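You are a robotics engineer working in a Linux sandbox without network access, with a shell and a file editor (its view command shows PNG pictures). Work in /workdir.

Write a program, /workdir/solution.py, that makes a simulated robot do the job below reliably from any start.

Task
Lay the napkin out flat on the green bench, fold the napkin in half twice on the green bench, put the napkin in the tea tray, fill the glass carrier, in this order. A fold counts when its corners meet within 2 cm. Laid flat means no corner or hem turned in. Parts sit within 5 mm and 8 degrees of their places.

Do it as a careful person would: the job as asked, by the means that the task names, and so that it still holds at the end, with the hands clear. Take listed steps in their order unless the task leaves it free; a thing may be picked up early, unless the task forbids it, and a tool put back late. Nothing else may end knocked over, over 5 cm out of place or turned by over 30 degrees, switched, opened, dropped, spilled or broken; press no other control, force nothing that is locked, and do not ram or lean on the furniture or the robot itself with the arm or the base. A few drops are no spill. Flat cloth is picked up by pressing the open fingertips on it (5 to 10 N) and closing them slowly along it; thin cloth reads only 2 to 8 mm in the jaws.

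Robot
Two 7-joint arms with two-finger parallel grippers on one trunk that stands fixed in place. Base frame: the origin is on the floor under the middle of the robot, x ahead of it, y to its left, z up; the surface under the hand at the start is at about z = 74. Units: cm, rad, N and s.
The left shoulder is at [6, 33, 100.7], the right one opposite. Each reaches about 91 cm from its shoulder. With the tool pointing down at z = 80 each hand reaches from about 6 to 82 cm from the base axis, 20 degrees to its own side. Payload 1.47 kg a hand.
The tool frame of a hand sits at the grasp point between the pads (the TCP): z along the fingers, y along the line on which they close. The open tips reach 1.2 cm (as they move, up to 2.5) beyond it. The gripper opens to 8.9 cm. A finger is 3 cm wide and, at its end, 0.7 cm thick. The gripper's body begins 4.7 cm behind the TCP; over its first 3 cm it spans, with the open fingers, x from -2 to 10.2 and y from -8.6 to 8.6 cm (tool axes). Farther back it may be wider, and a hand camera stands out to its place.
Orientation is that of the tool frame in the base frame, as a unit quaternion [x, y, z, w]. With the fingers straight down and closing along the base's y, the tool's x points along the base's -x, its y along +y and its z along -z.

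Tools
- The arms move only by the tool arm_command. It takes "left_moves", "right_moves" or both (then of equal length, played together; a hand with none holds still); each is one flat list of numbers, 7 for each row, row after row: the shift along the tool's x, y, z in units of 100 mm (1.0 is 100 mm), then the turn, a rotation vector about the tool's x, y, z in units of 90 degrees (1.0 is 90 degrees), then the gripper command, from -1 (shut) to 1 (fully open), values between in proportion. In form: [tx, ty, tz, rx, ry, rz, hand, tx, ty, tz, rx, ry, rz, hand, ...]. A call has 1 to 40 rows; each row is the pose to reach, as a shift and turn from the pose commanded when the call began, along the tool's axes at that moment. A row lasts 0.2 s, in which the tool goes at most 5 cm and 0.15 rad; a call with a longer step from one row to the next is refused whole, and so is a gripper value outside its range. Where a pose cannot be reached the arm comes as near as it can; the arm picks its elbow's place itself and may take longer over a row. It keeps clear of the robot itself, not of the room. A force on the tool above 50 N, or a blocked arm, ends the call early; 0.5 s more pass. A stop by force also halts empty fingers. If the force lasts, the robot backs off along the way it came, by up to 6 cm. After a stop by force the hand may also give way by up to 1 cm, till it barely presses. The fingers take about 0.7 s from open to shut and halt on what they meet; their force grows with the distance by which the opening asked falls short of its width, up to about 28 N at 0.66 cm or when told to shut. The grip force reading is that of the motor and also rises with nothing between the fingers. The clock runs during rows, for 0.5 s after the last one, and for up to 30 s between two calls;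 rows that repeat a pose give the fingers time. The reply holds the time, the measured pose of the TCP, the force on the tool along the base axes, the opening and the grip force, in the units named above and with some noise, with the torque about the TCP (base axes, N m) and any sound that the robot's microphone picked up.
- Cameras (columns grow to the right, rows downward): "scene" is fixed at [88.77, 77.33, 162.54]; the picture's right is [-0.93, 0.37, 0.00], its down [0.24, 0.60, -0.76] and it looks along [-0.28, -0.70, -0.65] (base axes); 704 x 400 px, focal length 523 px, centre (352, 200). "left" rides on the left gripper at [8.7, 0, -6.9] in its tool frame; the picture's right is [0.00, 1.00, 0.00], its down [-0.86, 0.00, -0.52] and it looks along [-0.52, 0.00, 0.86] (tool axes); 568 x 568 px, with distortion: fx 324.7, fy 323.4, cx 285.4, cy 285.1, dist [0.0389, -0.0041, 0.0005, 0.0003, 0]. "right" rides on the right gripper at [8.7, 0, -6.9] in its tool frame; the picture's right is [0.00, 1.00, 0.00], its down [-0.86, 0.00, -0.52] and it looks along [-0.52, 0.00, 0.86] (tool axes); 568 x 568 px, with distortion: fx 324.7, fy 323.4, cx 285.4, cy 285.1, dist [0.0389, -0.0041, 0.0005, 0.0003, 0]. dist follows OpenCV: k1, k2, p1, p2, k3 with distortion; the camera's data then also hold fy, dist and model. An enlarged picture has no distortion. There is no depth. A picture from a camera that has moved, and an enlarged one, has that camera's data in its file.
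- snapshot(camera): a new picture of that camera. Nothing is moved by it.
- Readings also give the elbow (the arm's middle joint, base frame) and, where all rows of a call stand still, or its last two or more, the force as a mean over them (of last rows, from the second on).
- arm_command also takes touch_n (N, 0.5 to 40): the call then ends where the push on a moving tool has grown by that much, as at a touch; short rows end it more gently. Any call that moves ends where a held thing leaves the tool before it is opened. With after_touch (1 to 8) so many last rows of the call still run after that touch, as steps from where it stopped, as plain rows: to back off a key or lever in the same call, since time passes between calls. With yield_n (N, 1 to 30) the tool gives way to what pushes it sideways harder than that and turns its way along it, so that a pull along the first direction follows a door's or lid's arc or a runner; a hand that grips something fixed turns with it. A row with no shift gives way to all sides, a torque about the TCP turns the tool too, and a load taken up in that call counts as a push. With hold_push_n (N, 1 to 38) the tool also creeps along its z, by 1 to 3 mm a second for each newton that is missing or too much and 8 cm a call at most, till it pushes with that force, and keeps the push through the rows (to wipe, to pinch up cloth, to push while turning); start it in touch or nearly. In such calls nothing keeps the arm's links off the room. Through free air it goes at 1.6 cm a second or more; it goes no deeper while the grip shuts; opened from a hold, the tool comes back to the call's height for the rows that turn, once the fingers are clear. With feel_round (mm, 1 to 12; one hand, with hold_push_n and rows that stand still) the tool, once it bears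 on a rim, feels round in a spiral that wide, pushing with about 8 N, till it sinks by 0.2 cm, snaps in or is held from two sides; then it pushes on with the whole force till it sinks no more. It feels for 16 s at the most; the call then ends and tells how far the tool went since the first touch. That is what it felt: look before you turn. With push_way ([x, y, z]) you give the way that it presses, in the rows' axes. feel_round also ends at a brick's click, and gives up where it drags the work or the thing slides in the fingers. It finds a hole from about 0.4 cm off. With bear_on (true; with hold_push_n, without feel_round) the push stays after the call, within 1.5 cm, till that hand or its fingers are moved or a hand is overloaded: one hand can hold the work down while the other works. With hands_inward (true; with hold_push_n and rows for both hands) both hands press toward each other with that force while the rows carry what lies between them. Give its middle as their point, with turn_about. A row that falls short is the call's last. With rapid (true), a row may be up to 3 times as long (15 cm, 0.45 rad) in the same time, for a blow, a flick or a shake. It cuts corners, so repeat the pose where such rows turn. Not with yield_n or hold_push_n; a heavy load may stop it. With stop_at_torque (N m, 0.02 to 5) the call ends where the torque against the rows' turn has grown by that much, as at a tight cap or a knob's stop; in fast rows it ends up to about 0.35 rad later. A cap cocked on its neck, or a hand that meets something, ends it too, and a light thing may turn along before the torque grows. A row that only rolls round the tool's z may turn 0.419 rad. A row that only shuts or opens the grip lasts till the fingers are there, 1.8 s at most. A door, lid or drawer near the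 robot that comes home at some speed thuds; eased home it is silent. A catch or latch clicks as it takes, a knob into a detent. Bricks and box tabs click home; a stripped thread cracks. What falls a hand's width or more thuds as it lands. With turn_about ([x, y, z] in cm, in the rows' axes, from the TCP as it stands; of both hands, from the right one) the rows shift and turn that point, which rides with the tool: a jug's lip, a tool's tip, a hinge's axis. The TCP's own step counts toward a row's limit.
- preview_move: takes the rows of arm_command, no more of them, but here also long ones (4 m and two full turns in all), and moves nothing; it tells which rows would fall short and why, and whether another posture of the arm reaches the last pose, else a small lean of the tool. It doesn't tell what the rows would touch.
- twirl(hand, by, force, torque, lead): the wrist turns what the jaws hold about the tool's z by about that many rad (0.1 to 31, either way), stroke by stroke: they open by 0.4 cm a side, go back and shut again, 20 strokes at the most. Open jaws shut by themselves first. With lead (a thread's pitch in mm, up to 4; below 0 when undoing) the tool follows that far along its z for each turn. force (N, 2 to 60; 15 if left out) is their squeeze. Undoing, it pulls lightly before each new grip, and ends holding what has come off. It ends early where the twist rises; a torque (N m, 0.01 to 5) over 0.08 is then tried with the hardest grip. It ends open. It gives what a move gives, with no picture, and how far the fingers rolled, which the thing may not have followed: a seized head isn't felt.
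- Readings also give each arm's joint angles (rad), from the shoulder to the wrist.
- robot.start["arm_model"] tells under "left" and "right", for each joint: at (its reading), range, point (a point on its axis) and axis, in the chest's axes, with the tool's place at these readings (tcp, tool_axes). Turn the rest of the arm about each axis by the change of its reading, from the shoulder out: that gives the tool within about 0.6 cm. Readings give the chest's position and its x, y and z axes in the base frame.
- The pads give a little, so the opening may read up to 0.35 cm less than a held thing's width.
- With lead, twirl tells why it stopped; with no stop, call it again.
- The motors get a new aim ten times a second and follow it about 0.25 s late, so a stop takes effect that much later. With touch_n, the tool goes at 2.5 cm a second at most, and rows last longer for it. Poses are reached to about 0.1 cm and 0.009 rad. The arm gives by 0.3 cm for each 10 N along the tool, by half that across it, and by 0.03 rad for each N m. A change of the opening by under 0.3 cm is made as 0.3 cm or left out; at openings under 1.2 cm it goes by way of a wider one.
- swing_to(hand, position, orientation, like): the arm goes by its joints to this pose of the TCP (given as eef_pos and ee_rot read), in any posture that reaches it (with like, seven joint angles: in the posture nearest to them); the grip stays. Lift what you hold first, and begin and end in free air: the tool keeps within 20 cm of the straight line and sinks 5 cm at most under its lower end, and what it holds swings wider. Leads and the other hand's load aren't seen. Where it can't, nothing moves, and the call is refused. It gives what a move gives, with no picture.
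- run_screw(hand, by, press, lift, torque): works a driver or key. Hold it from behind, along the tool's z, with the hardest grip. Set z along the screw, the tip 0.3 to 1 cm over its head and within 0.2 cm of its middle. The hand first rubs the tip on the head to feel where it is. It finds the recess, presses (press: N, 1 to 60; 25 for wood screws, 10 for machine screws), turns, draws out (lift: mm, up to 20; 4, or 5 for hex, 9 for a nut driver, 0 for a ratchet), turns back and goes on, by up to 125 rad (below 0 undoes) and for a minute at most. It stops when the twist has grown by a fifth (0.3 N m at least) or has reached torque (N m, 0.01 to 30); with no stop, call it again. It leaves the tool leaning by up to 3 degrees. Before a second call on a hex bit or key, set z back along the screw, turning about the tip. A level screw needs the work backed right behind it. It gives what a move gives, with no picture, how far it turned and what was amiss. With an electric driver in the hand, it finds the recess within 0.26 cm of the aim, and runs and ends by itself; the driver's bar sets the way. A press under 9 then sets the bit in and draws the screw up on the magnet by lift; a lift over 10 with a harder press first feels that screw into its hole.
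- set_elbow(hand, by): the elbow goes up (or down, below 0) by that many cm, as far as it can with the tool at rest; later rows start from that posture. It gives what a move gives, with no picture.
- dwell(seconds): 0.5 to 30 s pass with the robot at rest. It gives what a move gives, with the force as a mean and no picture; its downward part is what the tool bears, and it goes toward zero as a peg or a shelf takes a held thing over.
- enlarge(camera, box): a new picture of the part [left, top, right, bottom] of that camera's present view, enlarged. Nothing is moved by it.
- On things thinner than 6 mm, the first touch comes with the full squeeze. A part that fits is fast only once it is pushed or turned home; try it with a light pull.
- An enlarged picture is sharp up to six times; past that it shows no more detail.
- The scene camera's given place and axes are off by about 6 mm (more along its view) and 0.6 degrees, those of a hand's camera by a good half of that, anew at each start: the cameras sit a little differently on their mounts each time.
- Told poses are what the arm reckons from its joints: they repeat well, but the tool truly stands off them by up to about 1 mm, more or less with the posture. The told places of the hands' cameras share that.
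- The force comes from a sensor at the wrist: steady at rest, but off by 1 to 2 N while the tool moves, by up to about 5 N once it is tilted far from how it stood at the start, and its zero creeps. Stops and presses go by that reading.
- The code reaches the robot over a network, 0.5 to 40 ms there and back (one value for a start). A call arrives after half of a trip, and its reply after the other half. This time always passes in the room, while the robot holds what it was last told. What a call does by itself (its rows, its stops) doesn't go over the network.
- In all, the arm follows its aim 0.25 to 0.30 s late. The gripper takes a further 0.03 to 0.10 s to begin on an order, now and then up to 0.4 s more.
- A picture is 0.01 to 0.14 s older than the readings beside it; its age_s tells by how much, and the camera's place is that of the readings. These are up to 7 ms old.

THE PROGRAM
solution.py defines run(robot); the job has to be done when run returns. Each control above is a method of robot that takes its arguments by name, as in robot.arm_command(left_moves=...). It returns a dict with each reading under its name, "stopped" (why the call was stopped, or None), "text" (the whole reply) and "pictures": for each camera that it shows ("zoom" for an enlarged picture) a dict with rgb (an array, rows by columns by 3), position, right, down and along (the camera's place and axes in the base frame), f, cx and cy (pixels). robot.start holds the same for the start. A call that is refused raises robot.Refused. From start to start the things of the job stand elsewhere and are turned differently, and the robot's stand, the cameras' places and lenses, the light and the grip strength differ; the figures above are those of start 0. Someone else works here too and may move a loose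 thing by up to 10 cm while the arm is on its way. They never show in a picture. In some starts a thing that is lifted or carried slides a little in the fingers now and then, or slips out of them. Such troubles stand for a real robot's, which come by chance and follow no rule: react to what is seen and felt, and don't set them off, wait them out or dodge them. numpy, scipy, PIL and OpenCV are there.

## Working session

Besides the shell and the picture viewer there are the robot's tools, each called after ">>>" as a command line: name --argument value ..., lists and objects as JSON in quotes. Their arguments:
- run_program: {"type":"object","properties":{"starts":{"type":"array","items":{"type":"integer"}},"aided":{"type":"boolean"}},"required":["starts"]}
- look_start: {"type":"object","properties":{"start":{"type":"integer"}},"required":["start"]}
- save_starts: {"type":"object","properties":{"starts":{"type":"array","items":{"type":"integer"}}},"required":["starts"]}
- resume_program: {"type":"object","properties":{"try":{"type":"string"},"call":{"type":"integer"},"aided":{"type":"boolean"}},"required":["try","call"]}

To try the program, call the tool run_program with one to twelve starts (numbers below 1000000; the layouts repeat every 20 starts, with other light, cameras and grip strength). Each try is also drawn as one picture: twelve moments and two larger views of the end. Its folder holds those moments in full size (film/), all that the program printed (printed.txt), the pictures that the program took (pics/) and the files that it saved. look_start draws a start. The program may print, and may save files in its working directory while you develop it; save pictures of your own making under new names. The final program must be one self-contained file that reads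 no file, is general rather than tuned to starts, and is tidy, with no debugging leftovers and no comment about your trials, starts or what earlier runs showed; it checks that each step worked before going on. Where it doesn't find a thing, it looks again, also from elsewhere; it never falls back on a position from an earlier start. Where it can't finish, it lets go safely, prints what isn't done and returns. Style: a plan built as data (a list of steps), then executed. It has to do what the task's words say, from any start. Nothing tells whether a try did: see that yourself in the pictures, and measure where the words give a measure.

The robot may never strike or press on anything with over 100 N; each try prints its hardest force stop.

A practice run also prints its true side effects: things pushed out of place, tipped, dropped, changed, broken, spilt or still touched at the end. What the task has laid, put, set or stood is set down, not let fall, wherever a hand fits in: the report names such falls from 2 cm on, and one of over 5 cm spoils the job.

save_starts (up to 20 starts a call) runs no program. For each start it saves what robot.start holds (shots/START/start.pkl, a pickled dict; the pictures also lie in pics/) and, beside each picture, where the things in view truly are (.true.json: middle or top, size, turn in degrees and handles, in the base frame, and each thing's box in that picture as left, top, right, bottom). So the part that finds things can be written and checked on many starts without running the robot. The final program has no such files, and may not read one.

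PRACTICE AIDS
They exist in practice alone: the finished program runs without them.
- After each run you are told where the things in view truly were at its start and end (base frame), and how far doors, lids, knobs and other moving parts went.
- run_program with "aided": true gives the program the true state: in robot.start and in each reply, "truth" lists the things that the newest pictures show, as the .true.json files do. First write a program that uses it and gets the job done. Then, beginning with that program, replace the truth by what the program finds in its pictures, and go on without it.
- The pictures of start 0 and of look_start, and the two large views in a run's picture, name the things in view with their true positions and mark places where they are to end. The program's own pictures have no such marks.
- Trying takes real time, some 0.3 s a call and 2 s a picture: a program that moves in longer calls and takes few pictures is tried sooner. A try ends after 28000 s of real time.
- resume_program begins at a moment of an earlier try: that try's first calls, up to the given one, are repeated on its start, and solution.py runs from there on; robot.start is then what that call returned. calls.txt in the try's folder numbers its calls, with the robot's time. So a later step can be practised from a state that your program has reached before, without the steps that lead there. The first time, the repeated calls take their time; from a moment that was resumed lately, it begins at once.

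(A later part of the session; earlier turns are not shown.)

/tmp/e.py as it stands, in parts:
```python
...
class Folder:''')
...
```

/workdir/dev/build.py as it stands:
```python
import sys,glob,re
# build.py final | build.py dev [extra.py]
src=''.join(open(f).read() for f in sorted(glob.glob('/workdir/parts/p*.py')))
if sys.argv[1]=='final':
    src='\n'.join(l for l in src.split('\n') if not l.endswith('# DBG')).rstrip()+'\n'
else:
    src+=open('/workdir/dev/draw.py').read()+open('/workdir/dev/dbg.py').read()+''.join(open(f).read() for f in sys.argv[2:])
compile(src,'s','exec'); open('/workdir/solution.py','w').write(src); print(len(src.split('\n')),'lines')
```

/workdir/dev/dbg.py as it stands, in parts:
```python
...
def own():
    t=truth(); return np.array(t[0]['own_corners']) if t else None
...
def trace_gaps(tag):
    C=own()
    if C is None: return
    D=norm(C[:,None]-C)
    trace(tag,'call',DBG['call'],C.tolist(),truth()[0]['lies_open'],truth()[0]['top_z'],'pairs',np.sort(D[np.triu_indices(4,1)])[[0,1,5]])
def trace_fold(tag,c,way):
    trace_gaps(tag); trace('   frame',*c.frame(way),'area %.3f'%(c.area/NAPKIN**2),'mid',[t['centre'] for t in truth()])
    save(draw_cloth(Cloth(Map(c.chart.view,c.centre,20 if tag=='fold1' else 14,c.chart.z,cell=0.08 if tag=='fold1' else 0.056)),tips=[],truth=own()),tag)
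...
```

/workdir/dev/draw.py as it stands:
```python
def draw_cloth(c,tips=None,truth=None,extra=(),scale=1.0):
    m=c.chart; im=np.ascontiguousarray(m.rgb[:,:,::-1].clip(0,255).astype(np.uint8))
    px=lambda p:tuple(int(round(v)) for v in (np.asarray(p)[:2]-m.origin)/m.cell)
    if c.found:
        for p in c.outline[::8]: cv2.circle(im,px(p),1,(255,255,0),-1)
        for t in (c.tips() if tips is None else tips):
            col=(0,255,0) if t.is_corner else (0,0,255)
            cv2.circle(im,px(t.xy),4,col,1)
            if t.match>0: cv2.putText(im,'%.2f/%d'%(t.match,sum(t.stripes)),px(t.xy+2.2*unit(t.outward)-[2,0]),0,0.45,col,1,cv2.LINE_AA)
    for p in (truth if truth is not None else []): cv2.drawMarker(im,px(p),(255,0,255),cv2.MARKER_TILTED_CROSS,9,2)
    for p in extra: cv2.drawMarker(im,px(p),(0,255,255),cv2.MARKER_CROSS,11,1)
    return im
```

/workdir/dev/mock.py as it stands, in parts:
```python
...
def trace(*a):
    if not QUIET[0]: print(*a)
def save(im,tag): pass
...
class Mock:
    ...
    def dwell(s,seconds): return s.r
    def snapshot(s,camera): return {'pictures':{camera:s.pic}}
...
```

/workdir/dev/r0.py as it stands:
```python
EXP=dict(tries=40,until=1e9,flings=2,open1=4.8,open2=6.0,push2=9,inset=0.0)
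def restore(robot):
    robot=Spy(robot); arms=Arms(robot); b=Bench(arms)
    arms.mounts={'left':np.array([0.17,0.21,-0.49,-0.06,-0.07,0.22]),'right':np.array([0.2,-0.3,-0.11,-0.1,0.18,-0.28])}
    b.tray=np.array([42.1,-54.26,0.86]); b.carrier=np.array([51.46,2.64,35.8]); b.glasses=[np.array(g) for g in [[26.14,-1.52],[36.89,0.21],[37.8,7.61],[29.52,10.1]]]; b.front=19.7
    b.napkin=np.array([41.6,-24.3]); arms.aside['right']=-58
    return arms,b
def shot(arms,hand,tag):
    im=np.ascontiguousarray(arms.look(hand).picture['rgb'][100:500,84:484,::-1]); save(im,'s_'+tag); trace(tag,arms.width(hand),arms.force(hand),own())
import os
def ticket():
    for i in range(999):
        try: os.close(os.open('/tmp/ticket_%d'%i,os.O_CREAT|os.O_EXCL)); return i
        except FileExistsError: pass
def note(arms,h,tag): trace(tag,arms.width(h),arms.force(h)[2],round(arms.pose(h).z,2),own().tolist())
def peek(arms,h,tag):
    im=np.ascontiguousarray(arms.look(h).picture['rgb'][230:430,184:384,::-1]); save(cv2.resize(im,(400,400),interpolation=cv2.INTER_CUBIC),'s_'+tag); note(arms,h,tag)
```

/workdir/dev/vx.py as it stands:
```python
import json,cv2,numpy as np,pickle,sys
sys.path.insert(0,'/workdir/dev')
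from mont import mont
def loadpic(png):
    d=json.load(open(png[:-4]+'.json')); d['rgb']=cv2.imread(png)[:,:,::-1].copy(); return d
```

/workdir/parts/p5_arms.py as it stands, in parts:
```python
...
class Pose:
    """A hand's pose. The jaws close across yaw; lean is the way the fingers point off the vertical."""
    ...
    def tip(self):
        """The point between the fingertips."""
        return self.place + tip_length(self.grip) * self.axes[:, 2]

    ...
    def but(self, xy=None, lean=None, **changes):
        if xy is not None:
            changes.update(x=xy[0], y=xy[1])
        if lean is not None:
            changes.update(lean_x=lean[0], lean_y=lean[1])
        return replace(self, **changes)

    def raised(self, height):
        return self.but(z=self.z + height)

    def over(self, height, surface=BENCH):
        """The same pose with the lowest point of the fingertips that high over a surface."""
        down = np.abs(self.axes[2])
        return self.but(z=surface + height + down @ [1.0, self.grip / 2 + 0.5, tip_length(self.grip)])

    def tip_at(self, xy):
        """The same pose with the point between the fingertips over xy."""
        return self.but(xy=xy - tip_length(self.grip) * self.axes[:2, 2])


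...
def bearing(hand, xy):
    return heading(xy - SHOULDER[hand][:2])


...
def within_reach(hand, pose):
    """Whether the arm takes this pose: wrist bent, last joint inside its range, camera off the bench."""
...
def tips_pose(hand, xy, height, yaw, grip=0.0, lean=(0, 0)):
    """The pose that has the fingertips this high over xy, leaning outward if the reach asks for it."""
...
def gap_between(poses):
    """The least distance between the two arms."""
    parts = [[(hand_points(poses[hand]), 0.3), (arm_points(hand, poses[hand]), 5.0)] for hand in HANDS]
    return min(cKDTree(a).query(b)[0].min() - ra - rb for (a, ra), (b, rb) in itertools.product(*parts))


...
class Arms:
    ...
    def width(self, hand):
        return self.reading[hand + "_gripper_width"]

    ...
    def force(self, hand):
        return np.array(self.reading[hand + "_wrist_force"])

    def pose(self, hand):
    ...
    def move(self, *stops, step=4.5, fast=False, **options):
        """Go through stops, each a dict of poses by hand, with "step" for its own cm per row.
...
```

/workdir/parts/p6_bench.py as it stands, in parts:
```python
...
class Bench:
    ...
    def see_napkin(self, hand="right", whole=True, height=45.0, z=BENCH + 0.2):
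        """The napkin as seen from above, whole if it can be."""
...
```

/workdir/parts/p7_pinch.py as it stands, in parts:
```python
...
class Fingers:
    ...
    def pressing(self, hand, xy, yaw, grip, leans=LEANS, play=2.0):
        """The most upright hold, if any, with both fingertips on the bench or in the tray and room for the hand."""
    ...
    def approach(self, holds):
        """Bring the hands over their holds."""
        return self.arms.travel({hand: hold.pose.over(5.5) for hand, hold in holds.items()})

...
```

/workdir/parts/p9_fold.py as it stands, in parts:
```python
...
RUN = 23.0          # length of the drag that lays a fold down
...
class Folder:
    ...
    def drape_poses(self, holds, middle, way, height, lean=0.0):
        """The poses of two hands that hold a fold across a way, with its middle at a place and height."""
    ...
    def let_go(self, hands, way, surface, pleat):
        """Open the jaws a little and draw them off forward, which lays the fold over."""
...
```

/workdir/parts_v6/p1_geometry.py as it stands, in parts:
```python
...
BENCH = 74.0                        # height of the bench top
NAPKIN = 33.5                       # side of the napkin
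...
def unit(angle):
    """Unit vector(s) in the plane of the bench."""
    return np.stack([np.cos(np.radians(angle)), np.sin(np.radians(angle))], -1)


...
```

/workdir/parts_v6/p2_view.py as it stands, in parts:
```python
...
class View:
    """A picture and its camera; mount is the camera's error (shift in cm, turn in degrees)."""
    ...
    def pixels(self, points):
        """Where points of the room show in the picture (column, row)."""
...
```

>>> resume_program --try "028_start69" --call 97 --aided true

```text
start 69: the program ran to its end; ended at 187 s after 16 calls; force stops 0; side effects: napkin is still touched; picture: runs/034_start69/film.png
truly, at the start (base frame, cm): napkin middle [42.0, -25.0, 76.1], its own corners [[43.4, -23.5, 74.1], [32.5, -30.2, 74.6], [36.4, -22.5, 75.2], [43.2, -27.6, 78.9]], 17% lying open; green bench top [59.8, -24.8, 74.0], turned -90.0 degrees; tea tray top [42.1, -54.4, 74.4], turned -89.0 degrees; glass carrier middle [51.4, 2.5, 80.7], turned -54.0 degrees; chai glass middle [25.8, -1.6, 78.0], turned -100.0 degrees; chai glass middle [29.4, 10.1, 78.0], turned -112.0 degrees; chai glass middle [36.7, 0.2, 78.0], turned -89.0 degrees; chai glass middle [37.6, 7.6, 78.0], turned -95.0 degrees; tea tray middle [42.1, -54.4, 75.1], turned -89.0 degrees
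truly, at the end (base frame, cm): napkin middle [43.9, -24.5, 77.0], its own corners [[53.8, -34.6, 75.1], [54.0, -32.4, 74.7], [53.2, -17.4, 74.1], [53.1, -17.5, 74.1]], 34% lying open; green bench top [59.8, -24.8, 74.0], turned -90.0 degrees; tea tray top [42.1, -54.4, 74.4], turned -89.0 degrees; glass carrier middle [51.4, 2.5, 80.7], turned -54.0 degrees; chai glass middle [25.8, -1.6, 78.0], turned -100.0 degrees; chai glass middle [29.4, 10.1, 78.0], turned -112.0 degrees; chai glass middle [36.7, 0.2, 78.0], turned -89.0 degrees; chai glass middle [37.6, 7.6, 78.0], turned -95.0 degrees; tea tray middle [42.1, -54.4, 75.1], turned -89.0 degrees
```

```bash
cd /workdir; for d in runs/03[3-4]*; do echo $d; cat $d/log.txt | cut -c1-200; done; cat > dev/mm.py <<'EOF'
import sys,glob,cv2,numpy as np
# mm.py cols width patterns...
cols,w=int(sys.argv[1]),int(sys.argv[2]); ims=[]
for p in sys.argv[3:]:
    part=[cv2.resize(cv2.imread(f),(w,w),interpolation=cv2.INTER_AREA) for f in sorted(glob.glob(p))]
    ims+=part+[np.zeros((w,w,3),np.uint8)]*(-len(part)%cols)
cv2.imwrite('/workdir/viz/a.jpg',np.vstack([np.hstack(ims[i:i+cols]) for i in range(0,len(ims),cols)]))
EOF
python3 dev/mm.py 4 330 'runs/033*/d*.jpg' 'runs/034*/d*.jpg'
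```

```text
runs/033_start69
174 VARIANT 8.9 10
179 down 8.91 11.4 75.36 [[49.7, -41.7, 74.8], [50.1, -40.7, 74.6], [50.0, -7.9, 74.1], [49.9, -8.0, 74.1]]
180 g6.4 6.27 11.0 76.06 [[51.1, -39.4, 74.7], [51.3, -38.3, 74.5], [52.0, -10.4, 74.1], [51.8, -10.5, 74.1]]
182 g4.0 3.81 12.4 76.41 [[51.5, -37.7, 74.9], [51.8, -36.6, 74.6], [53.0, -12.4, 74.1], [52.8, -12.5, 74.1]]
184 g1.6 1.53 10.4 76.69 [[51.6, -37.7, 75.0], [51.8, -36.4, 74.6], [53.0, -12.5, 74.1], [52.8, -12.6, 74.1]]
185 shut 0.84 3.0 76.72 [[51.4, -38.0, 75.0], [51.7, -36.7, 74.6], [52.9, -13.0, 74.1], [52.7, -13.2, 74.1]]
186 up3 0.6 0.4 79.5 [[51.3, -38.7, 75.0], [51.6, -37.4, 74.6], [53.4, -14.1, 74.1], [53.2, -14.2, 74.1]]
187 up8 0.6 0.1 84.8 [[53.6, -34.9, 75.0], [53.9, -33.4, 74.6], [54.1, -19.6, 74.1], [54.1, -19.4, 74.1]]
runs/034_start69
174 VARIANT 6.5 14
179 down 6.63 13.9 76.07 [[50.1, -41.4, 74.8], [50.4, -40.4, 74.6], [50.4, -8.1, 74.1], [50.3, -8.2, 74.1]]
181 g4.0 3.99 12.7 76.48 [[51.4, -39.3, 74.8], [51.6, -38.3, 74.6], [52.1, -10.2, 74.1], [51.9, -10.3, 74.1]]
182 g2.8 2.64 15.0 76.65 [[51.5, -38.9, 74.8], [51.8, -37.9, 74.6], [52.3, -10.6, 74.1], [52.1, -10.7, 74.1]]
184 g1.6 1.47 13.6 76.69 [[51.7, -38.8, 74.9], [52.0, -37.7, 74.7], [52.5, -10.8, 74.1], [52.3, -10.8, 74.1]]
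185 shut 0.27 6.1 76.67 [[52.6, -38.1, 75.0], [52.9, -36.6, 74.6], [52.6, -11.7, 74.1], [52.4, -11.7, 74.1]]
186 up3 0.27 0.0 79.37 [[52.9, -37.7, 74.9], [53.1, -36.1, 74.5], [52.7, -12.5, 74.1], [52.6, -12.5, 74.1]]
187 up8 0.27 0.3 84.67 [[53.9, -34.6, 75.1], [54.0, -32.4, 74.7], [53.2, -17.4, 74.1], [53.1, -17.5, 74.1]]
```

View /workdir/viz/a.jpg

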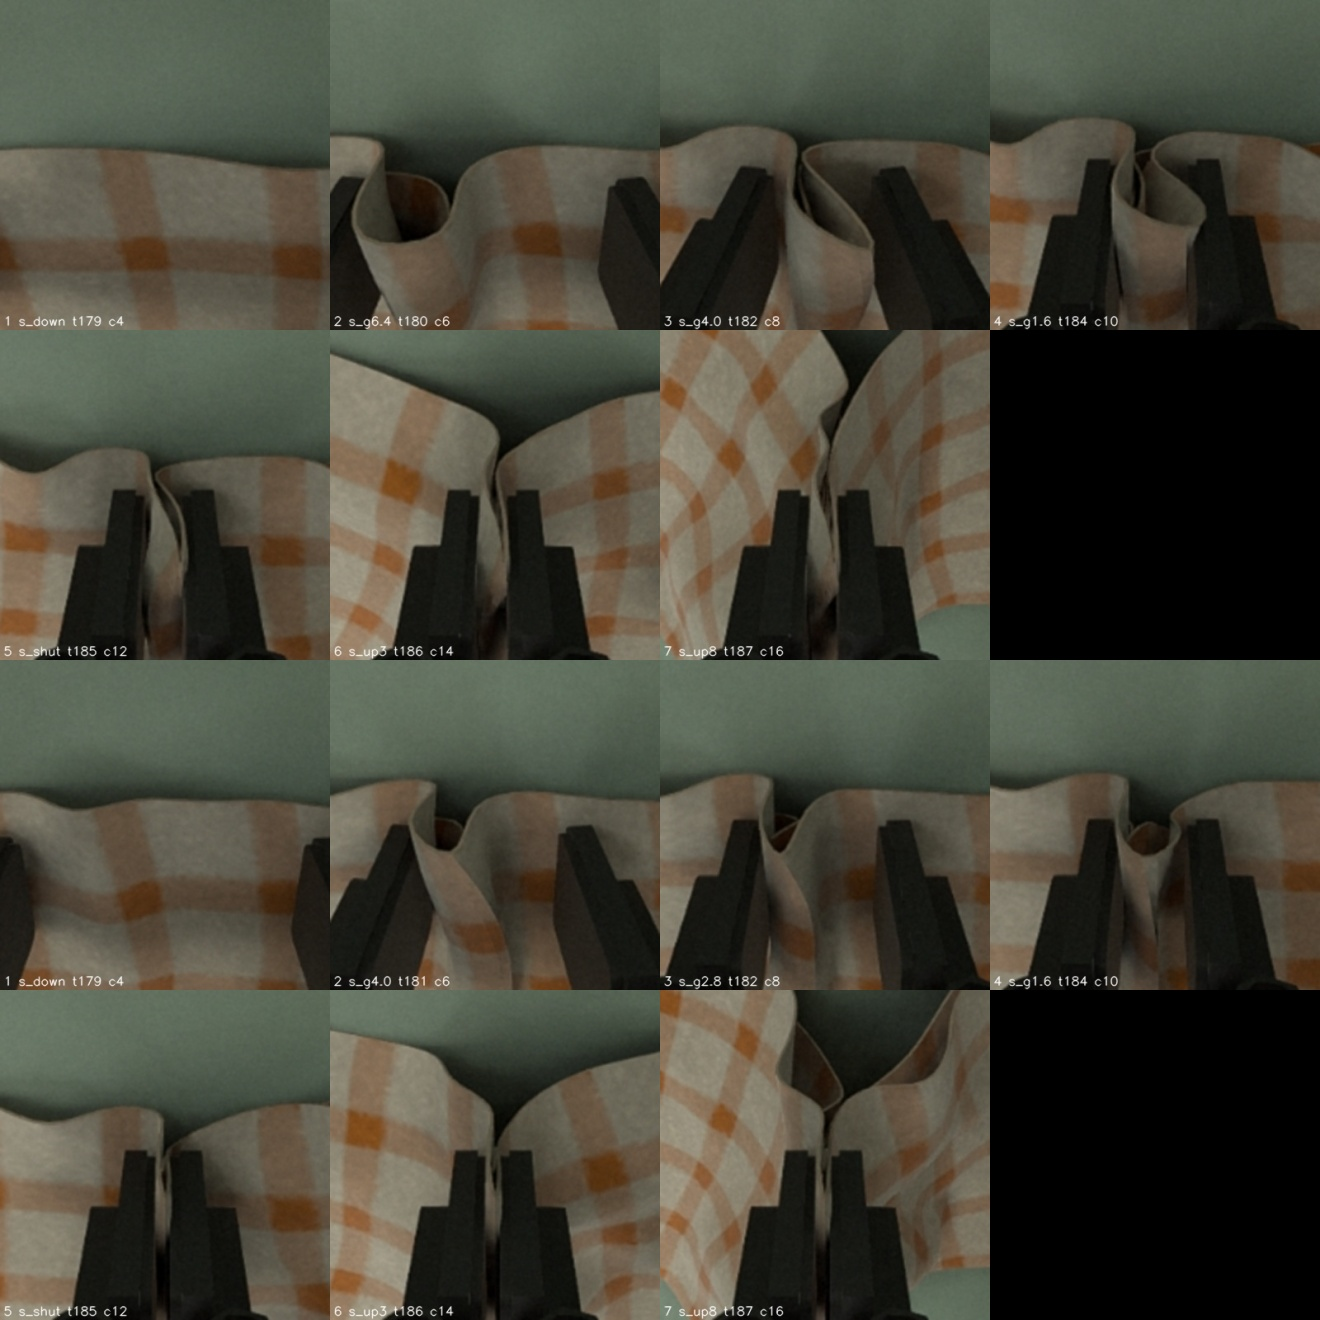

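```bash
cd /workdir && sed -n 1,140p parts_v6/p9_fold.py | grep -n "def \|" | sed -n 20,125p | cut -c1-170
```

```text
20:        if self.arms.move(*stops, step=step) or not all(self.arms.holds(hand) for hand in stops[0]):
21:            raise Failure("the napkin slipped from the fingers or caught on something")
22:
23:    def drape(self, holds, end, way, run, lean):
24:        """Let the napkin hang from its pleat, then draw it down toward end, flat enough to sweep the hems back."""
25:        arms = self.arms
26:        tips = np.array([hold.pose.tip[:2] for hold in holds.values()])
27:        half = max(0.0, norm(tips[0] - tips[-1]) / 2 - 0.15) * unit(way - 90)
28:
29:        def poses(rest, height, lean=0.0):
30:            return {hand: tips_pose(hand, end - rest * unit(way) + side * half, height,
31:                                    hold.pose.yaw + wrap(way + 90 - hold.pose.yaw, 180), 0.0, -lean * unit(way))
32:                    for (hand, hold), side in zip(holds.items(), (1, -1))}
33:
34:        self.carry({hand: leant_to_reach(hand, arms.pose(hand).over(18)) for hand in holds},
35:                   poses(run, 19), step=3.5)
36:        trace_gaps("   hung run %.0f way %.0f" % (run, way))  # DBG
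37:        self.carry(poses(run - 1, EXP["high"]), poses(12, 12), poses(0, 0.6, lean), step=2.0)
38:        self.let_go(holds, way, BENCH)
39:
40:    def let_go(self, hands, way, surface):
41:        """Open the jaws a little and draw them off forward, which lays the fold over."""
42:        poses = {hand: self.arms.pose(hand) for hand in hands}
43:        opened = {hand: pose.but(grip=3.0).over(0.35, surface).tip_at(pose.tip[:2]) for hand, pose in poses.items()}
44:        off = {hand: pose.but(xy=pose.xy + 2.2 * unit(way), z=pose.z + 1.7) for hand, pose in opened.items()}
45:        self.arms.move({**opened, "rows": 3}, {**off, "step": 1.0},
46:                       {hand: pose.but(z=pose.z + 5) for hand, pose in off.items()})
47:        self.way = way
48:        self.bench.napkin = np.mean([pose.tip[:2] for pose in poses.values()], 0) - NAPKIN / 4 * unit(way)
49:
50:    def places(self, points, rows):
51:        """Where points of the top layer lie, as the mean of two opposite views."""
52:        weaves = [cloth.weave for cloth in self.bench.see_both_ways()]
53:        trace("   weaves", [w and (w.rows, w.crossings, w.at((0, 0))) for w in weaves])  # DBG
54:        weaves = [weave for weave in weaves if weave and np.allclose(weave.rows, rows, rtol=0, atol=(rows[0] < 10, 0))]
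55:        if not weaves:
56:            raise Failure("the napkin does not lie smooth")
57:        return np.mean([weave.at(points) for weave in weaves], 0)
58:
59:    def fold_once(self):
60:        insides = (2.5, 3.5, 4.5)
61:        places = self.places([[[(ahead, side * (NAPKIN / 2 - inside)) for ahead in (-3, 0, 3)]
62:                               for inside in insides] for side in (1, -1)], (10, 10))
63:        holds = self.pinch({hand: [(middle, heading(far - near) + turn) for near, middle, far in choices]
64:                            for hand, choices, turn in zip(HANDS, places, (90, 270))}, EXP["open1"], 7)
65:        centre, turn = self.bench.free_spot()
66:        self.drape(holds, centre - 12 * unit(turn), turn + 180, 30, 8)
67:        trace_fold("fold1", self.bench.see_napkin(height=36, z=BENCH + 0.4), self.way)  # DBG
68:
69:    def fold_again(self):
70:        right, middle, left = self.places([(0.5, -3), (0.5, 0), (0.5, 3)], (5, 10))
71:        holds = self.pinch({"right": [(middle, heading(left - right) + 90)]}, EXP["open2"], 9)
72:        self.drape(holds, *self.runway(), 30)
73:        trace_fold("fold2", self.bench.see_napkin(height=30, z=BENCH + 0.6), self.way)  # DBG
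74:
75:    def runway(self):
76:        """The end, heading and length of a free drag that points at the tray, square to it if that can be."""
77:        tray, posts = self.bench.tray, self.bench.posts()
78:        square_on, runs = wrap(tray[2], 90) - 90, []
79:        for way, run in itertools.product(square_on + np.arange(-45, 46, 3), range(18, 33, 2)):
80:            end = tray[:2] - 19.5 * unit(way)
81:            swept = (end - np.linspace(0, run + 2, 12)[:, None, None] * unit(way)
82:                     + np.linspace(-9, 9, 5)[:, None] * unit(way + 90)).reshape(-1, 2)
83:            if ((norm(swept[:, None] - posts[:, :2]) > posts[:, 2]).all() and swept[:, 0].min() > self.bench.front
84:                    and within_reach("right", tips_pose("right", end - run * unit(way), 19, way + 270))):
85:                runs.append((abs(way - square_on) / 2 - run, end, way, run))
86:        if not runs:
87:            raise Failure("there is no room for the second fold")
88:        return min(runs, key=lambda entry: entry[0])[1:]
89:
90:    def put_in_tray(self):
91:        """Take the folded napkin by its fold and draw it over the rim, low, so that its layers stay together."""
92:        frames = [cloth.frame(self.way) for cloth in self.bench.see_both_ways(32, BENCH + 0.6)]
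93:        middle, turn, size = (np.mean(values, 0) for values in zip(*frames))
94:        holds = self.pinch({"right": [(middle + (size[0] / 2 - inside) * unit(turn), turn + 270)
95:                                      for inside in (1.5, 2.2)]}, 6.0, 9)
96:        tray, pose = self.bench.tray, holds["right"].pose
97:        way = turn + wrap(tray[2] - turn, 90)
98:
99:        def at(ahead, height, lean=0.0):
100:            return {"right": tips_pose("right", tray[:2] + ahead * unit(way), height, pose.yaw + way - turn, 0.0,
101:                                       -lean * unit(way))}
102:
103:        self.carry({"right": pose.but(grip=0.0, xy=pose.xy + 2 * unit(turn)).over(5.5)},
104:                   at(-12, 5.5), at(1, 5.2), at(5.5, 1.1, 25), step=2.0)
105:        self.let_go(holds, way, TRAY_FLOOR)
106:        self.bench.napkin = tray[:2]
107:        trace_fold("tray", self.bench.see_napkin(height=30, z=TRAY_FLOOR + 0.6), self.way)  # DBG
108:
109:
```

```bash
cd /workdir && cp -r parts parts_v7 && cat > dev/r3.py <<'EOF'
def gather(arms,h,hold,push,mid):
    op=hold.pose.grip
    arms.move({h:hold.pose.raised(1.4)},{h:hold.pose.raised(0.25),'step':0.5})
    d=arms.pose(h); arms.move({h:d,'rows':3},{h:d.but(grip=mid),'rows':5},hold_push_n=push); note(arms,h,'gathered')
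    d=arms.pose(h); arms.move({h:d.raised(0.5)},{h:d.raised(0.5).but(grip=0.0)}); note(arms,h,'shut')
def run(robot):
    arms,b=restore(robot); F=Folder(arms,b); f=F.fingers; h='right'; k=ticket()
    op,push,mid,x=((6.5,12,1.6,41.7),(8.9,10,1.6,42.7),(5.0,12,1.6,42.7))[k%3]; trace('VARIANT',op,push,mid,x)
    hold=f.pressing(h,np.array([x,-24.3]),180,op); f.approach({h:hold})
    gather(arms,h,hold,push,mid)
    way=270; end=np.array([x,-33.0]); hang=(NAPKIN-op)/2
    P=lambda rest,height,lean=0:{h:tips_pose(h,end-rest*unit(way),height,180,0.0,-lean*unit(way))}
    arms.move({h:arms.pose(h).over(hang+3)},P(RUN,hang+3),step=3.5); arms.reading=arms.robot.dwell(seconds=1.0); trace_gaps('hung')
    im=arms.robot.snapshot(camera='scene')['pictures']['scene']; v=View(im); c=v.pixels(arms.pose(h).tip-(0,0,7)).astype(int)
    save(cv2.resize(np.ascontiguousarray(im['rgb'][max(0,c[1]-60):c[1]+60,c[0]-60:c[0]+60,::-1]),(400,400),interpolation=cv2.INTER_CUBIC),'hung'); shot(arms,h,'hung')
    arms.move(P(RUN-1,hang+1.2),P(12,hang-2.3),P(0,0.6,20),step=2.0); trace_gaps('landed'); shot(arms,h,'landed')
    F.let_go({h:hold},way,BENCH,op/2)
    trace_fold("fold2", b.see_napkin(height=30, z=BENCH + 0.6), F.way)
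EOF
rm -f /tmp/ticket_*; python3 dev/build.py dev dev/r0.py dev/r3.py
```

```text
1782 lines
```

>>> resume_program --try "028_start69" --call 97 --aided true

```text
start 69: the program ran to its end; ended at 195 s after 14 calls; force stops 0; side effects: none; picture: runs/035_start69/film.png
truly, at the start (base frame, cm): napkin middle [42.0, -25.0, 76.1], its own corners [[43.4, -23.5, 74.1], [32.5, -30.2, 74.6], [36.4, -22.5, 75.2], [43.2, -27.6, 78.9]], 17% lying open; green bench top [59.8, -24.8, 74.0], turned -90.0 degrees; tea tray top [42.1, -54.4, 74.4], turned -89.0 degrees; glass carrier middle [51.4, 2.5, 80.7], turned -54.0 degrees; chai glass middle [25.8, -1.6, 78.0], turned -100.0 degrees; chai glass middle [29.4, 10.1, 78.0], turned -112.0 degrees; chai glass middle [36.7, 0.2, 78.0], turned -89.0 degrees; chai glass middle [37.6, 7.6, 78.0], turned -95.0 degrees; tea tray middle [42.1, -54.4, 75.1], turned -89.0 degrees
truly, at the end (base frame, cm): napkin middle [40.9, -27.6, 74.6], its own corners [[48.7, -18.3, 74.1], [49.6, -20.8, 74.1], [47.7, -19.2, 74.4], [43.3, -16.4, 74.1]], 27% lying open; green bench top [59.8, -24.8, 74.0], turned -90.0 degrees; tea tray top [42.1, -54.4, 74.4], turned -89.0 degrees; glass carrier middle [51.4, 2.5, 80.7], turned -54.0 degrees; chai glass middle [25.8, -1.6, 78.0], turned -100.0 degrees; chai glass middle [29.4, 10.1, 78.0], turned -112.0 degrees; chai glass middle [36.7, 0.2, 78.0], turned -89.0 degrees; chai glass middle [37.6, 7.6, 78.0], turned -95.0 degrees; tea tray middle [42.1, -54.4, 75.1], turned -89.0 degrees
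```

>>> resume_program --try "028_start69" --call 97 --aided true

```text
start 69: the program ran to its end; ended at 211 s after 14 calls; force stops 0; side effects: none; picture: runs/036_start69/film.png
truly, at the start (base frame, cm): napkin middle [42.0, -25.0, 76.1], its own corners [[43.4, -23.5, 74.1], [32.5, -30.2, 74.6], [36.4, -22.5, 75.2], [43.2, -27.6, 78.9]], 17% lying open; green bench top [59.8, -24.8, 74.0], turned -90.0 degrees; tea tray top [42.1, -54.4, 74.4], turned -89.0 degrees; glass carrier middle [51.4, 2.5, 80.7], turned -54.0 degrees; chai glass middle [25.8, -1.6, 78.0], turned -100.0 degrees; chai glass middle [29.4, 10.1, 78.0], turned -112.0 degrees; chai glass middle [36.7, 0.2, 78.0], turned -89.0 degrees; chai glass middle [37.6, 7.6, 78.0], turned -95.0 degrees; tea tray middle [42.1, -54.4, 75.1], turned -89.0 degrees
truly, at the end (base frame, cm): napkin middle [41.7, -28.4, 74.5], its own corners [[50.5, -20.4, 74.1], [50.8, -22.2, 74.1], [49.1, -20.2, 74.4], [48.2, -19.8, 74.2]], 24% lying open; green bench top [59.8, -24.8, 74.0], turned -90.0 degrees; tea tray top [42.1, -54.4, 74.4], turned -89.0 degrees; glass carrier middle [51.4, 2.5, 80.7], turned -54.0 degrees; chai glass middle [25.8, -1.6, 78.0], turned -100.0 degrees; chai glass middle [29.4, 10.1, 78.0], turned -112.0 degrees; chai glass middle [36.7, 0.2, 78.0], turned -89.0 degrees; chai glass middle [37.6, 7.6, 78.0], turned -95.0 degrees; tea tray middle [42.1, -54.4, 75.1], turned -89.0 degrees
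```

```bash
cd /workdir; for d in runs/03[5-6]*; do echo $d; grep -v "^ \[\|seen" $d/log.txt | cut -c1-200; done; python3 dev/mm.py 4 330 'runs/035*/d0[1235]*.jpg' 'runs/036*/d0[1235]*.jpg'
```

```text
runs/035_start69
174 VARIANT 6.5 12 1.6 41.7
181 gathered 1.68 12.1 76.67 [[49.6, -39.5, 74.9], [50.0, -38.5, 74.6], [50.1, -10.2, 74.1], [50.0, -10.2, 74.1]]
182 shut 0.36 3.0 76.63 [[49.7, -39.0, 74.8], [50.0, -37.9, 74.6], [49.4, -10.6, 74.1], [49.4, -10.5, 74.1]]
185 hung call 6 [[48.7, -12.0, 75.8], [49.3, -12.2, 77.2], [48.4, -9.2, 77.8], [43.9, -8.9, 74.0]] 0.08 93.3 pairs [1.54 3.19 7.09]
185 hung 0.36 [-0.1 0. 0.1] [[48.7 -12. 75.8]
190 landed call 9 [[48.7, -18.3, 74.1], [49.6, -20.9, 74.1], [47.8, -19.3, 74.4], [43.3, -16.4, 74.1]] 0.25 78.3 pairs [1.38 2.43 7.74]
190 landed 0.36 [-0.1 -0.2 2.] [[48.7 -18.3 74.1]
195 fold2 call 14 [[48.7, -18.3, 74.1], [49.6, -20.8, 74.1], [47.7, -19.2, 74.4], [43.3, -16.4, 74.1]] 0.27 77.7 pairs [1.38 2.5 7.68]
195 frame [40.53 -27.27] 273.50 [17.88 17.94] area 0.26 mid [[40.9, -27.6, 74.6]]
runs/036_start69
174 VARIANT 8.9 10 1.6 42.7
191 gathered 1.47 9.9 76.66 [[50.6, -37.4, 74.8], [50.9, -36.3, 74.6], [50.5, -12.0, 74.1], [50.4, -12.0, 74.1]]
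197 shut 0.48 1.1 76.71 [[50.7, -36.9, 74.8], [51.0, -35.9, 74.6], [49.0, -12.0, 74.1], [48.8, -12.1, 74.1]]
200 hung call 6 [[50.0, -12.1, 76.5], [50.6, -12.4, 77.9], [49.0, -9.3, 76.7], [47.9, -10.3, 76.0]] 0.06 92.1 pairs [1.55 1.64 3.91]
200 hung 0.48 [-0.1 0.2 0.] [[50.1 -11.9 76.5]
205 landed call 9 [[50.5, -20.4, 74.1], [50.8, -22.2, 74.1], [49.1, -20.2, 74.4], [48.2, -19.9, 74.2]] 0.22 78.7 pairs [0.97 1.45 3.47]
205 landed 0.48 [0. 0.1 0.3] [[50.5 -20.4 74.1]
211 fold2 call 14 [[50.5, -20.4, 74.1], [50.8, -22.2, 74.1], [49.1, -20.2, 74.4], [48.2, -19.8, 74.2]] 0.24 78.3 pairs [1. 1.45 3.54]
211 frame [41.43 -27.98] 270.20 [15.75 17.85] area 0.24 mid [[41.7, -28.4, 74.5]]
```

View /workdir/viz/a.jpg

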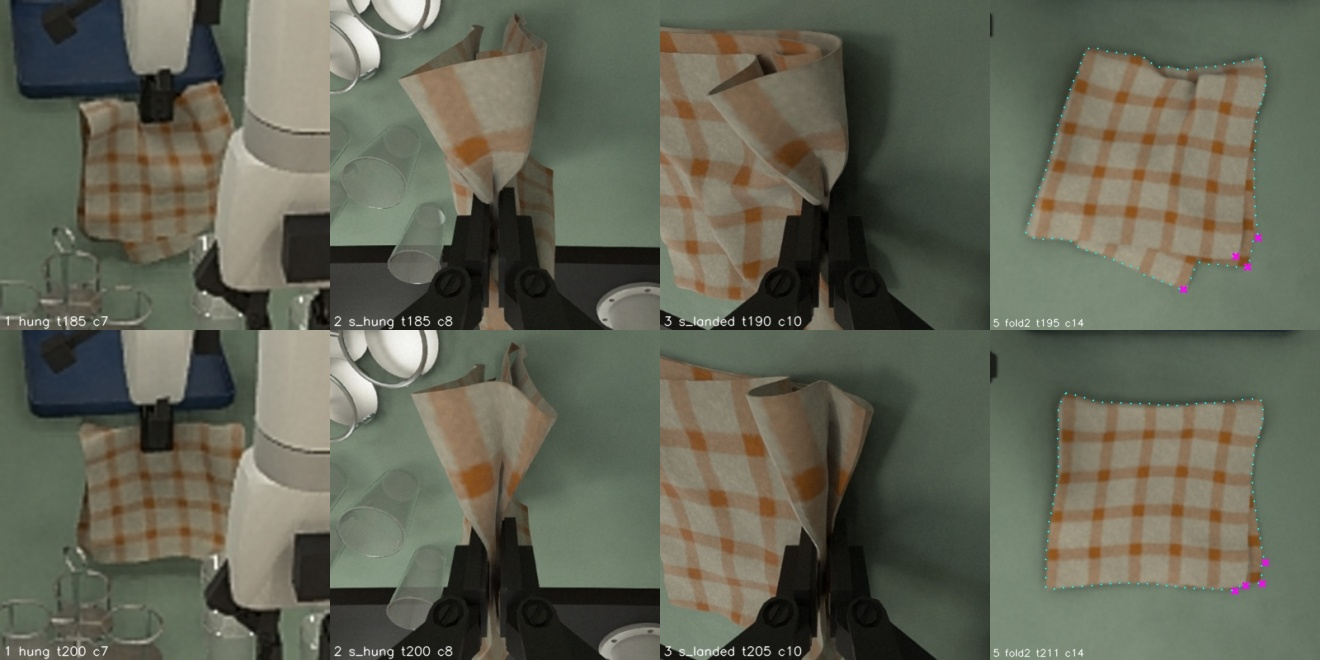

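```bash
cd /workdir && cat dev/load.py dev/mock.py | head -60; cat > dev/u1.py <<'EOF'
exec(open('/workdir/dev/load.py').read())
for cy in (-17,-25,-32):
  for sep in (13,16):
    print('cy',cy,'sep',sep)
    for ang in (0,15,30,45,60,90,120,150,165,180):
        mid=np.array([43.,cy]); best=None
        # left sits at +ang, cameras point outward
        for tot in range(0,80,4):
            for a in range(0,tot+1,4):
                b=tot-a
                if a>48 or b>44: continue
                P={}
                for h,s,l in (('left',1,a),('right',-1,b)):
                    xy=mid+s*sep/2*unit(ang); opts=[]
                    for yaw,sg in ((ang+(180 if s>0 else 0),1),(ang+(0 if s>0 else 180),-1)):
                        yaw=bearing(h,xy)+(yaw-bearing(h,xy))%360
                        p=Pose(0,0,0,yaw,*(-s*l*unit(ang)),8.9).over(0).tip_at(xy)
                        if within_reach(h,p): opts.append(p)
                    P[h]=opts
                for L in P['left']:
                    for R in P['right']:
                        g=gap_between({'left':L,'right':R})
                        if g>4.0 and (best is None or max(a,b)<max(best[0],best[1])): best=(a,b,round(L.yaw),round(R.yaw),round(g,1))
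            if best: break
        print('   ang',ang,best)
EOF
python3 dev/u1.py
```

```text
import sys,glob,time; sys.path.insert(0,'/workdir/dev')
from vx import *
for f in sorted(glob.glob('/workdir/parts/p[1-4]*.py'))+['/workdir/dev/draw.py']: exec(compile(open(f).read(),f,'exec'))
np.set_printoptions(precision=2,suppress=True,linewidth=200)
exec(open('/workdir/solution.py').read())
import pickle,sys,json,glob,copy
sys.path.insert(0,'/workdir/dev'); from vx import loadpic
os.chdir('/workdir/viz')
QUIET=[False]
_tr=trace
def trace(*a):
    if not QUIET[0]: print(*a)
def save(im,tag): pass
def trace_move(arms,goal):
    for h,p in goal.items():
        if not within_reach(h,p): print('      (out of model reach)',h,p.numbers)
    g=gap_between({h:arms.pose(h) for h in HANDS})
    if g<2: print('      (gap)',g,[arms.pose(h).numbers for h in HANDS])
class Mock:
    class Refused(Exception): pass
    def __init__(s,n=4):
        s.start=pickle.load(open(f'/workdir/shots/{n}/start.pkl','rb')); s.r={k:v for k,v in s.start.items() if k!='pictures'}; s.r['text']=''; s.r['stopped']=None; s.pic=None; s.t=0; s.thick=0.2
    def set(s,h,place,axes):
        s.r=copy.deepcopy(s.r); s.r[h+'_eef_pos']=list(place); s.r[h+'_ee_rot']=list(Rotation.from_matrix(axes).as_quat())
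        lean=axes[:2,2]/np.sinc(np.arccos(np.clip(-axes[2,2],-1,1))/np.pi)*180/np.pi
        yaw=-heading((Pose(0,0,0,0,*lean).axes.T@axes)[:2,0]); sg=1 if h=='left' else -1
        s.r[h+'_joint angles']=[0,0,0,2,0,1,sg*np.radians(wrap(yaw-bearing(h,np.array(place[:2]))-180))]
    def arm_command(s,**kw):
        for h in HANDS:
            if h+'_moves' in kw:
                rows=np.reshape(kw[h+'_moves'],(-1,7)); row=rows[3 if 'touch_n' in kw and len(rows)>3 else -1]; ax=Rotation.from_quat(s.r[h+'_ee_rot']).as_matrix()
                d=np.diff(np.vstack([np.zeros(7),rows]),axis=0); lim=3 if kw.get('rapid') else 1
                if norm(d[:,:3]).max()>0.5*lim or norm(d[:,3:6]).max()*np.pi/2>0.15*lim: print('      (too long a row)',norm(d[:,:3]).max(),norm(d[:,3:6]).max()*np.pi/2)
                s.set(h,np.array(s.r[h+'_eef_pos'])+10*ax@row[:3],ax@Rotation.from_rotvec(row[3:6]*np.pi/2).as_matrix())
                s.r[h+'_gripper_width']=max((row[6]+1)/2*OPEN,s.thick); n=len(rows)
        s.t+=0.2*n+0.5; s.r['time_s']=s.t
        return s.r
    def swing_to(s,hand,position,orientation,like): s.set(hand,position,Rotation.from_quat(orientation).as_matrix()); return s.r
    def dwell(s,seconds): return s.r
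    def snapshot(s,camera): return {'pictures':{camera:s.pic}}
def setup(n):
    r=Mock(n); arms=Arms(r); b=Bench(arms); T=json.load(open(glob.glob(f'/workdir/shots/{n}/pics/*scene.true.json')[0]))['things']
    for t in T:
        if t['name']=='tea tray' and 'centre' in t: b.tray=np.array([*t['centre'][:2],wrap(t['yaw'],90)])
        if t['name']=='glass carrier': b.carrier=np.array([*t['centre'][:2],wrap(t['yaw'],90)])
        if t['name']=='chai glass': b.glasses.append(np.array(t['centre'][:2]))
        if t['name']=='napkin': b.napkin=np.array(t['centre'][:2]); b.front=b.napkin[0]-21.7
    if b.tray is None: b.tray=np.array([b.napkin[0],b.napkin[1]-32,0])
    return r,arms,b
cy -17 sep 13Traceback (most recent call last):
  File "/workdir/dev/u1.py", line 16, in <module>
    yaw=bearing(h,xy)+(yaw-bearing(h,xy))%360
        ^^^^^^^
NameError: name 'bearing' is not defined. Did you mean: 'heading'?
```

```bash
cd /workdir && sed -i "1s/.*/exec(open('\/workdir\/solution.py').read())/" dev/u1.py && timeout 550 python3 dev/u1.py | paste - - - - - - - - - - - | sed 's/   ang//g; s/\t/ |/g'
```

```text
cy -17 sep 13 | 0 (8, 36, 180, 180, np.float64(4.1)) | 15 (8, 36, 195, 195, np.float64(4.1)) | 30 (8, 36, 210, 210, np.float64(4.1)) | 45 (16, 4, 225, 45, np.float64(4.6)) | 60 (16, 4, 240, 60, np.float64(4.6)) | 90 (8, 12, 270, 90, np.float64(4.5)) | 120 (48, 0, 120, 120, np.float64(5.1)) | 150 (8, 12, -30, 150, np.float64(4.5)) | 165 (16, 4, -15, 165, np.float64(4.2)) | 180 (24, 0, 0, 180, np.float64(4.0))
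cy -17 sep 16 | 0 (4, 4, 180, 360, np.float64(4.5)) | 15 (0, 32, 195, 195, np.float64(4.6)) | 30 (0, 32, 210, 210, np.float64(4.6)) | 45 (0, 0, 225, 45, np.float64(4.2)) | 60 (0, 0, 240, 60, np.float64(4.2)) | 90 (0, 0, 270, 90, np.float64(4.2)) | 120 (12, 20, 120, 120, np.float64(4.1)) | 150 (4, 4, -30, 150, np.float64(4.1)) | 165 (8, 8, -15, 165, np.float64(4.0)) | 180 (20, 0, 0, 180, np.float64(4.1))
cy -25 sep 13 | 0 None | 15 None | 30 (8, 36, 210, 210, np.float64(4.1)) | 45 (16, 4, 225, 45, np.float64(4.6)) | 60 (12, 8, 240, 60, np.float64(4.5)) | 90 (8, 12, 270, 90, np.float64(4.5)) | 120 None | 150 (12, 8, -30, 150, np.float64(4.4)) | 165 (20, 4, -15, 165, np.float64(4.3)) | 180 (24, 4, 0, 180, np.float64(4.2))
cy -25 sep 16 | 0 None | 15 None | 30 (0, 0, 210, 30, np.float64(4.2)) | 45 (0, 0, 225, 45, np.float64(4.2)) | 60 (0, 0, 240, 60, np.float64(4.2)) | 90 (0, 0, 270, 90, np.float64(4.2)) | 120 (16, 16, 120, 120, np.float64(4.1)) | 150 (12, 0, -30, 150, np.float64(4.2)) | 165 (16, 4, -15, 165, np.float64(4.4)) | 180 (20, 4, 0, 180, np.float64(4.3))
cy -32 sep 13 | 0 None | 15 None | 30 None | 45 None | 60 (8, 12, 240, 60, np.float64(4.5)) | 90 (8, 12, 270, 90, np.float64(4.5)) | 120 None | 150 (16, 8, -30, 150, np.float64(4.4)) | 165 (20, 8, -15, 165, np.float64(4.1)) | 180 (28, 0, 0, 180, np.float64(4.6))
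cy -32 sep 16 | 0 None | 15 None | 30 None | 45 None | 60 (8, 0, 240, 60, np.float64(5.5)) | 90 (0, 0, 270, 90, np.float64(4.2)) | 120 (16, 16, 120, 120, np.float64(4.1)) | 150 (16, 0, -30, 150, np.float64(4.1)) | 165 (16, 8, -15, 165, np.float64(4.2)) | 180 (24, 0, 0, 180, np.float64(4.7))
```

```bash
cd /workdir && cat > dev/r4.py <<'EOF'
def gather(arms,holds,push,mid):
    arms.move({h:k.pose.raised(1.4) for h,k in holds.items()},{**{h:k.pose.raised(0.25) for h,k in holds.items()},'step':0.5})
    d={h:arms.pose(h) for h in holds}; arms.move({**d,'rows':3},{**{h:p.but(grip=mid) for h,p in d.items()},'rows':5},hold_push_n=push); trace('gathered',[arms.width(h) for h in holds],own().tolist())
    d={h:arms.pose(h).raised(0.5) for h in holds}; arms.move(d,{h:p.but(grip=0.0) for h,p in d.items()}); trace('shut',[arms.width(h) for h in holds],own().tolist())
def scene_shot(arms,tag,at):
    im=arms.robot.snapshot(camera='scene')['pictures']['scene']; v=View(im); c=v.pixels(at).astype(int)
    save(cv2.resize(np.ascontiguousarray(im['rgb'][max(0,c[1]-60):c[1]+60,c[0]-60:c[0]+60,::-1]),(400,400),interpolation=cv2.INTER_CUBIC),tag)
def lay_over(arms,holds,way,surface):
    u=unit(way); P={h:arms.pose(h) for h in holds}
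    op={h:p.but(grip=3.0).over(0.35,surface).tip_at(p.tip[:2]) for h,p in P.items()}
    pl={h:k.pose.grip/2 for h,k in holds.items()}
    up={h:p.but(xy=p.xy+0.5*u,z=p.z+0.6*pl[h]) for h,p in op.items()}
    fw={h:p.but(xy=p.xy+(1.5+0.6*pl[h])*u,z=p.z+0.45*pl[h]) for h,p in op.items()}
    dn={h:p.but(xy=p.xy+(1.5+0.7*pl[h])*u,z=p.z+0.1) for h,p in op.items()}
    arms.move({**op,'rows':3},{**up,'step':1.0},{**fw,'step':1.0},{**dn,'step':0.7}); trace('pressed',[arms.force(h) for h in holds],own().tolist())
    arms.move({h:p.raised(6) for h,p in dn.items()})
def run(robot):
    arms,b=restore(robot); F=Folder(arms,b); f=F.fingers; k=ticket()
    op,push,mid=((8.9,10,1.6),(7.0,12,1.6))[k%2]; trace('VARIANT',op,push,mid)
    holds={'left':f.pressing('left',np.array([33.2+2.6,-24.4]),0,op,[28],0.0),'right':f.pressing('right',np.array([49.8-0.8,-24.4]),180,op,[0],0.0)}
    f.approach(holds); gather(arms,holds,push,mid)
    way=270; end=np.array([42.4,-32.0]); hang=(NAPKIN-op)/2
    P=lambda rest,height,lean=0:F.drape_poses(holds,end-rest*unit(way),way,height,lean)
    trace([(p.numbers) for p in P(0,0.6).values()],gap_between(P(0,0.6)),gap_between(P(RUN,hang+3)))
    arms.move(P(7.6,hang+3),P(RUN,hang+3),step=3.5); arms.reading=arms.robot.dwell(seconds=1.0); trace_gaps('hung'); shot(arms,'right','hung')
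    arms.move(P(RUN-1,hang+1.2),P(12,hang-2.3),P(0,0.6),step=2.0); trace_gaps('landed'); shot(arms,'right','landed')
    lay_over(arms,holds,way,BENCH); b.napkin=end+(0,5)
    trace_fold("fold2", b.see_napkin(height=30, z=BENCH + 0.6), way)
EOF
rm -f /tmp/ticket_*; python3 dev/build.py dev dev/r0.py dev/r4.py
```

```text
1792 lines
```

>>> resume_program --try "028_start69" --call 97 --aided true

```text
start 69: the program ran to its end; ended at 221 s after 16 calls; force stops 0; side effects: none; picture: runs/037_start69/film.png
truly, at the start (base frame, cm): napkin middle [42.0, -25.0, 76.1], its own corners [[43.4, -23.5, 74.1], [32.5, -30.2, 74.6], [36.4, -22.5, 75.2], [43.2, -27.6, 78.9]], 17% lying open; green bench top [59.8, -24.8, 74.0], turned -90.0 degrees; tea tray top [42.1, -54.4, 74.4], turned -89.0 degrees; glass carrier middle [51.4, 2.5, 80.7], turned -54.0 degrees; chai glass middle [25.8, -1.6, 78.0], turned -100.0 degrees; chai glass middle [29.4, 10.1, 78.0], turned -112.0 degrees; chai glass middle [36.7, 0.2, 78.0], turned -89.0 degrees; chai glass middle [37.6, 7.6, 78.0], turned -95.0 degrees; tea tray middle [42.1, -54.4, 75.1], turned -89.0 degrees
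truly, at the end (base frame, cm): napkin middle [40.8, -27.7, 74.3], its own corners [[47.8, -18.7, 74.1], [48.5, -20.6, 74.1], [49.1, -19.7, 74.1], [49.0, -19.4, 74.1]], 28% lying open; green bench top [59.8, -24.8, 74.0], turned -90.0 degrees; tea tray top [42.1, -54.4, 74.4], turned -89.0 degrees; glass carrier middle [51.4, 2.5, 80.7], turned -54.0 degrees; chai glass middle [25.8, -1.6, 78.0], turned -100.0 degrees; chai glass middle [29.4, 10.1, 78.0], turned -112.0 degrees; chai glass middle [36.7, 0.2, 78.0], turned -89.0 degrees; chai glass middle [37.6, 7.6, 78.0], turned -95.0 degrees; tea tray middle [42.1, -54.4, 75.1], turned -89.0 degrees
```

>>> resume_program --try "028_start69" --call 97 --aided true

```text
start 69: the program ran to its end; ended at 206 s after 16 calls; force stops 0; side effects: none; picture: runs/038_start69/film.png
truly, at the start (base frame, cm): napkin middle [42.0, -25.0, 76.1], its own corners [[43.4, -23.5, 74.1], [32.5, -30.2, 74.6], [36.4, -22.5, 75.2], [43.2, -27.6, 78.9]], 17% lying open; green bench top [59.8, -24.8, 74.0], turned -90.0 degrees; tea tray top [42.1, -54.4, 74.4], turned -89.0 degrees; glass carrier middle [51.4, 2.5, 80.7], turned -54.0 degrees; chai glass middle [25.8, -1.6, 78.0], turned -100.0 degrees; chai glass middle [29.4, 10.1, 78.0], turned -112.0 degrees; chai glass middle [36.7, 0.2, 78.0], turned -89.0 degrees; chai glass middle [37.6, 7.6, 78.0], turned -95.0 degrees; tea tray middle [42.1, -54.4, 75.1], turned -89.0 degrees
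truly, at the end (base frame, cm): napkin middle [41.5, -27.5, 74.4], its own corners [[49.6, -18.7, 74.1], [50.8, -22.4, 74.1], [48.8, -19.4, 74.4], [49.2, -19.0, 74.2]], 26% lying open; green bench top [59.8, -24.8, 74.0], turned -90.0 degrees; tea tray top [42.1, -54.4, 74.4], turned -89.0 degrees; glass carrier middle [51.4, 2.5, 80.7], turned -54.0 degrees; chai glass middle [25.8, -1.6, 78.0], turned -100.0 degrees; chai glass middle [29.4, 10.1, 78.0], turned -112.0 degrees; chai glass middle [36.7, 0.2, 78.0], turned -89.0 degrees; chai glass middle [37.6, 7.6, 78.0], turned -95.0 degrees; tea tray middle [42.1, -54.4, 75.1], turned -89.0 degrees
```

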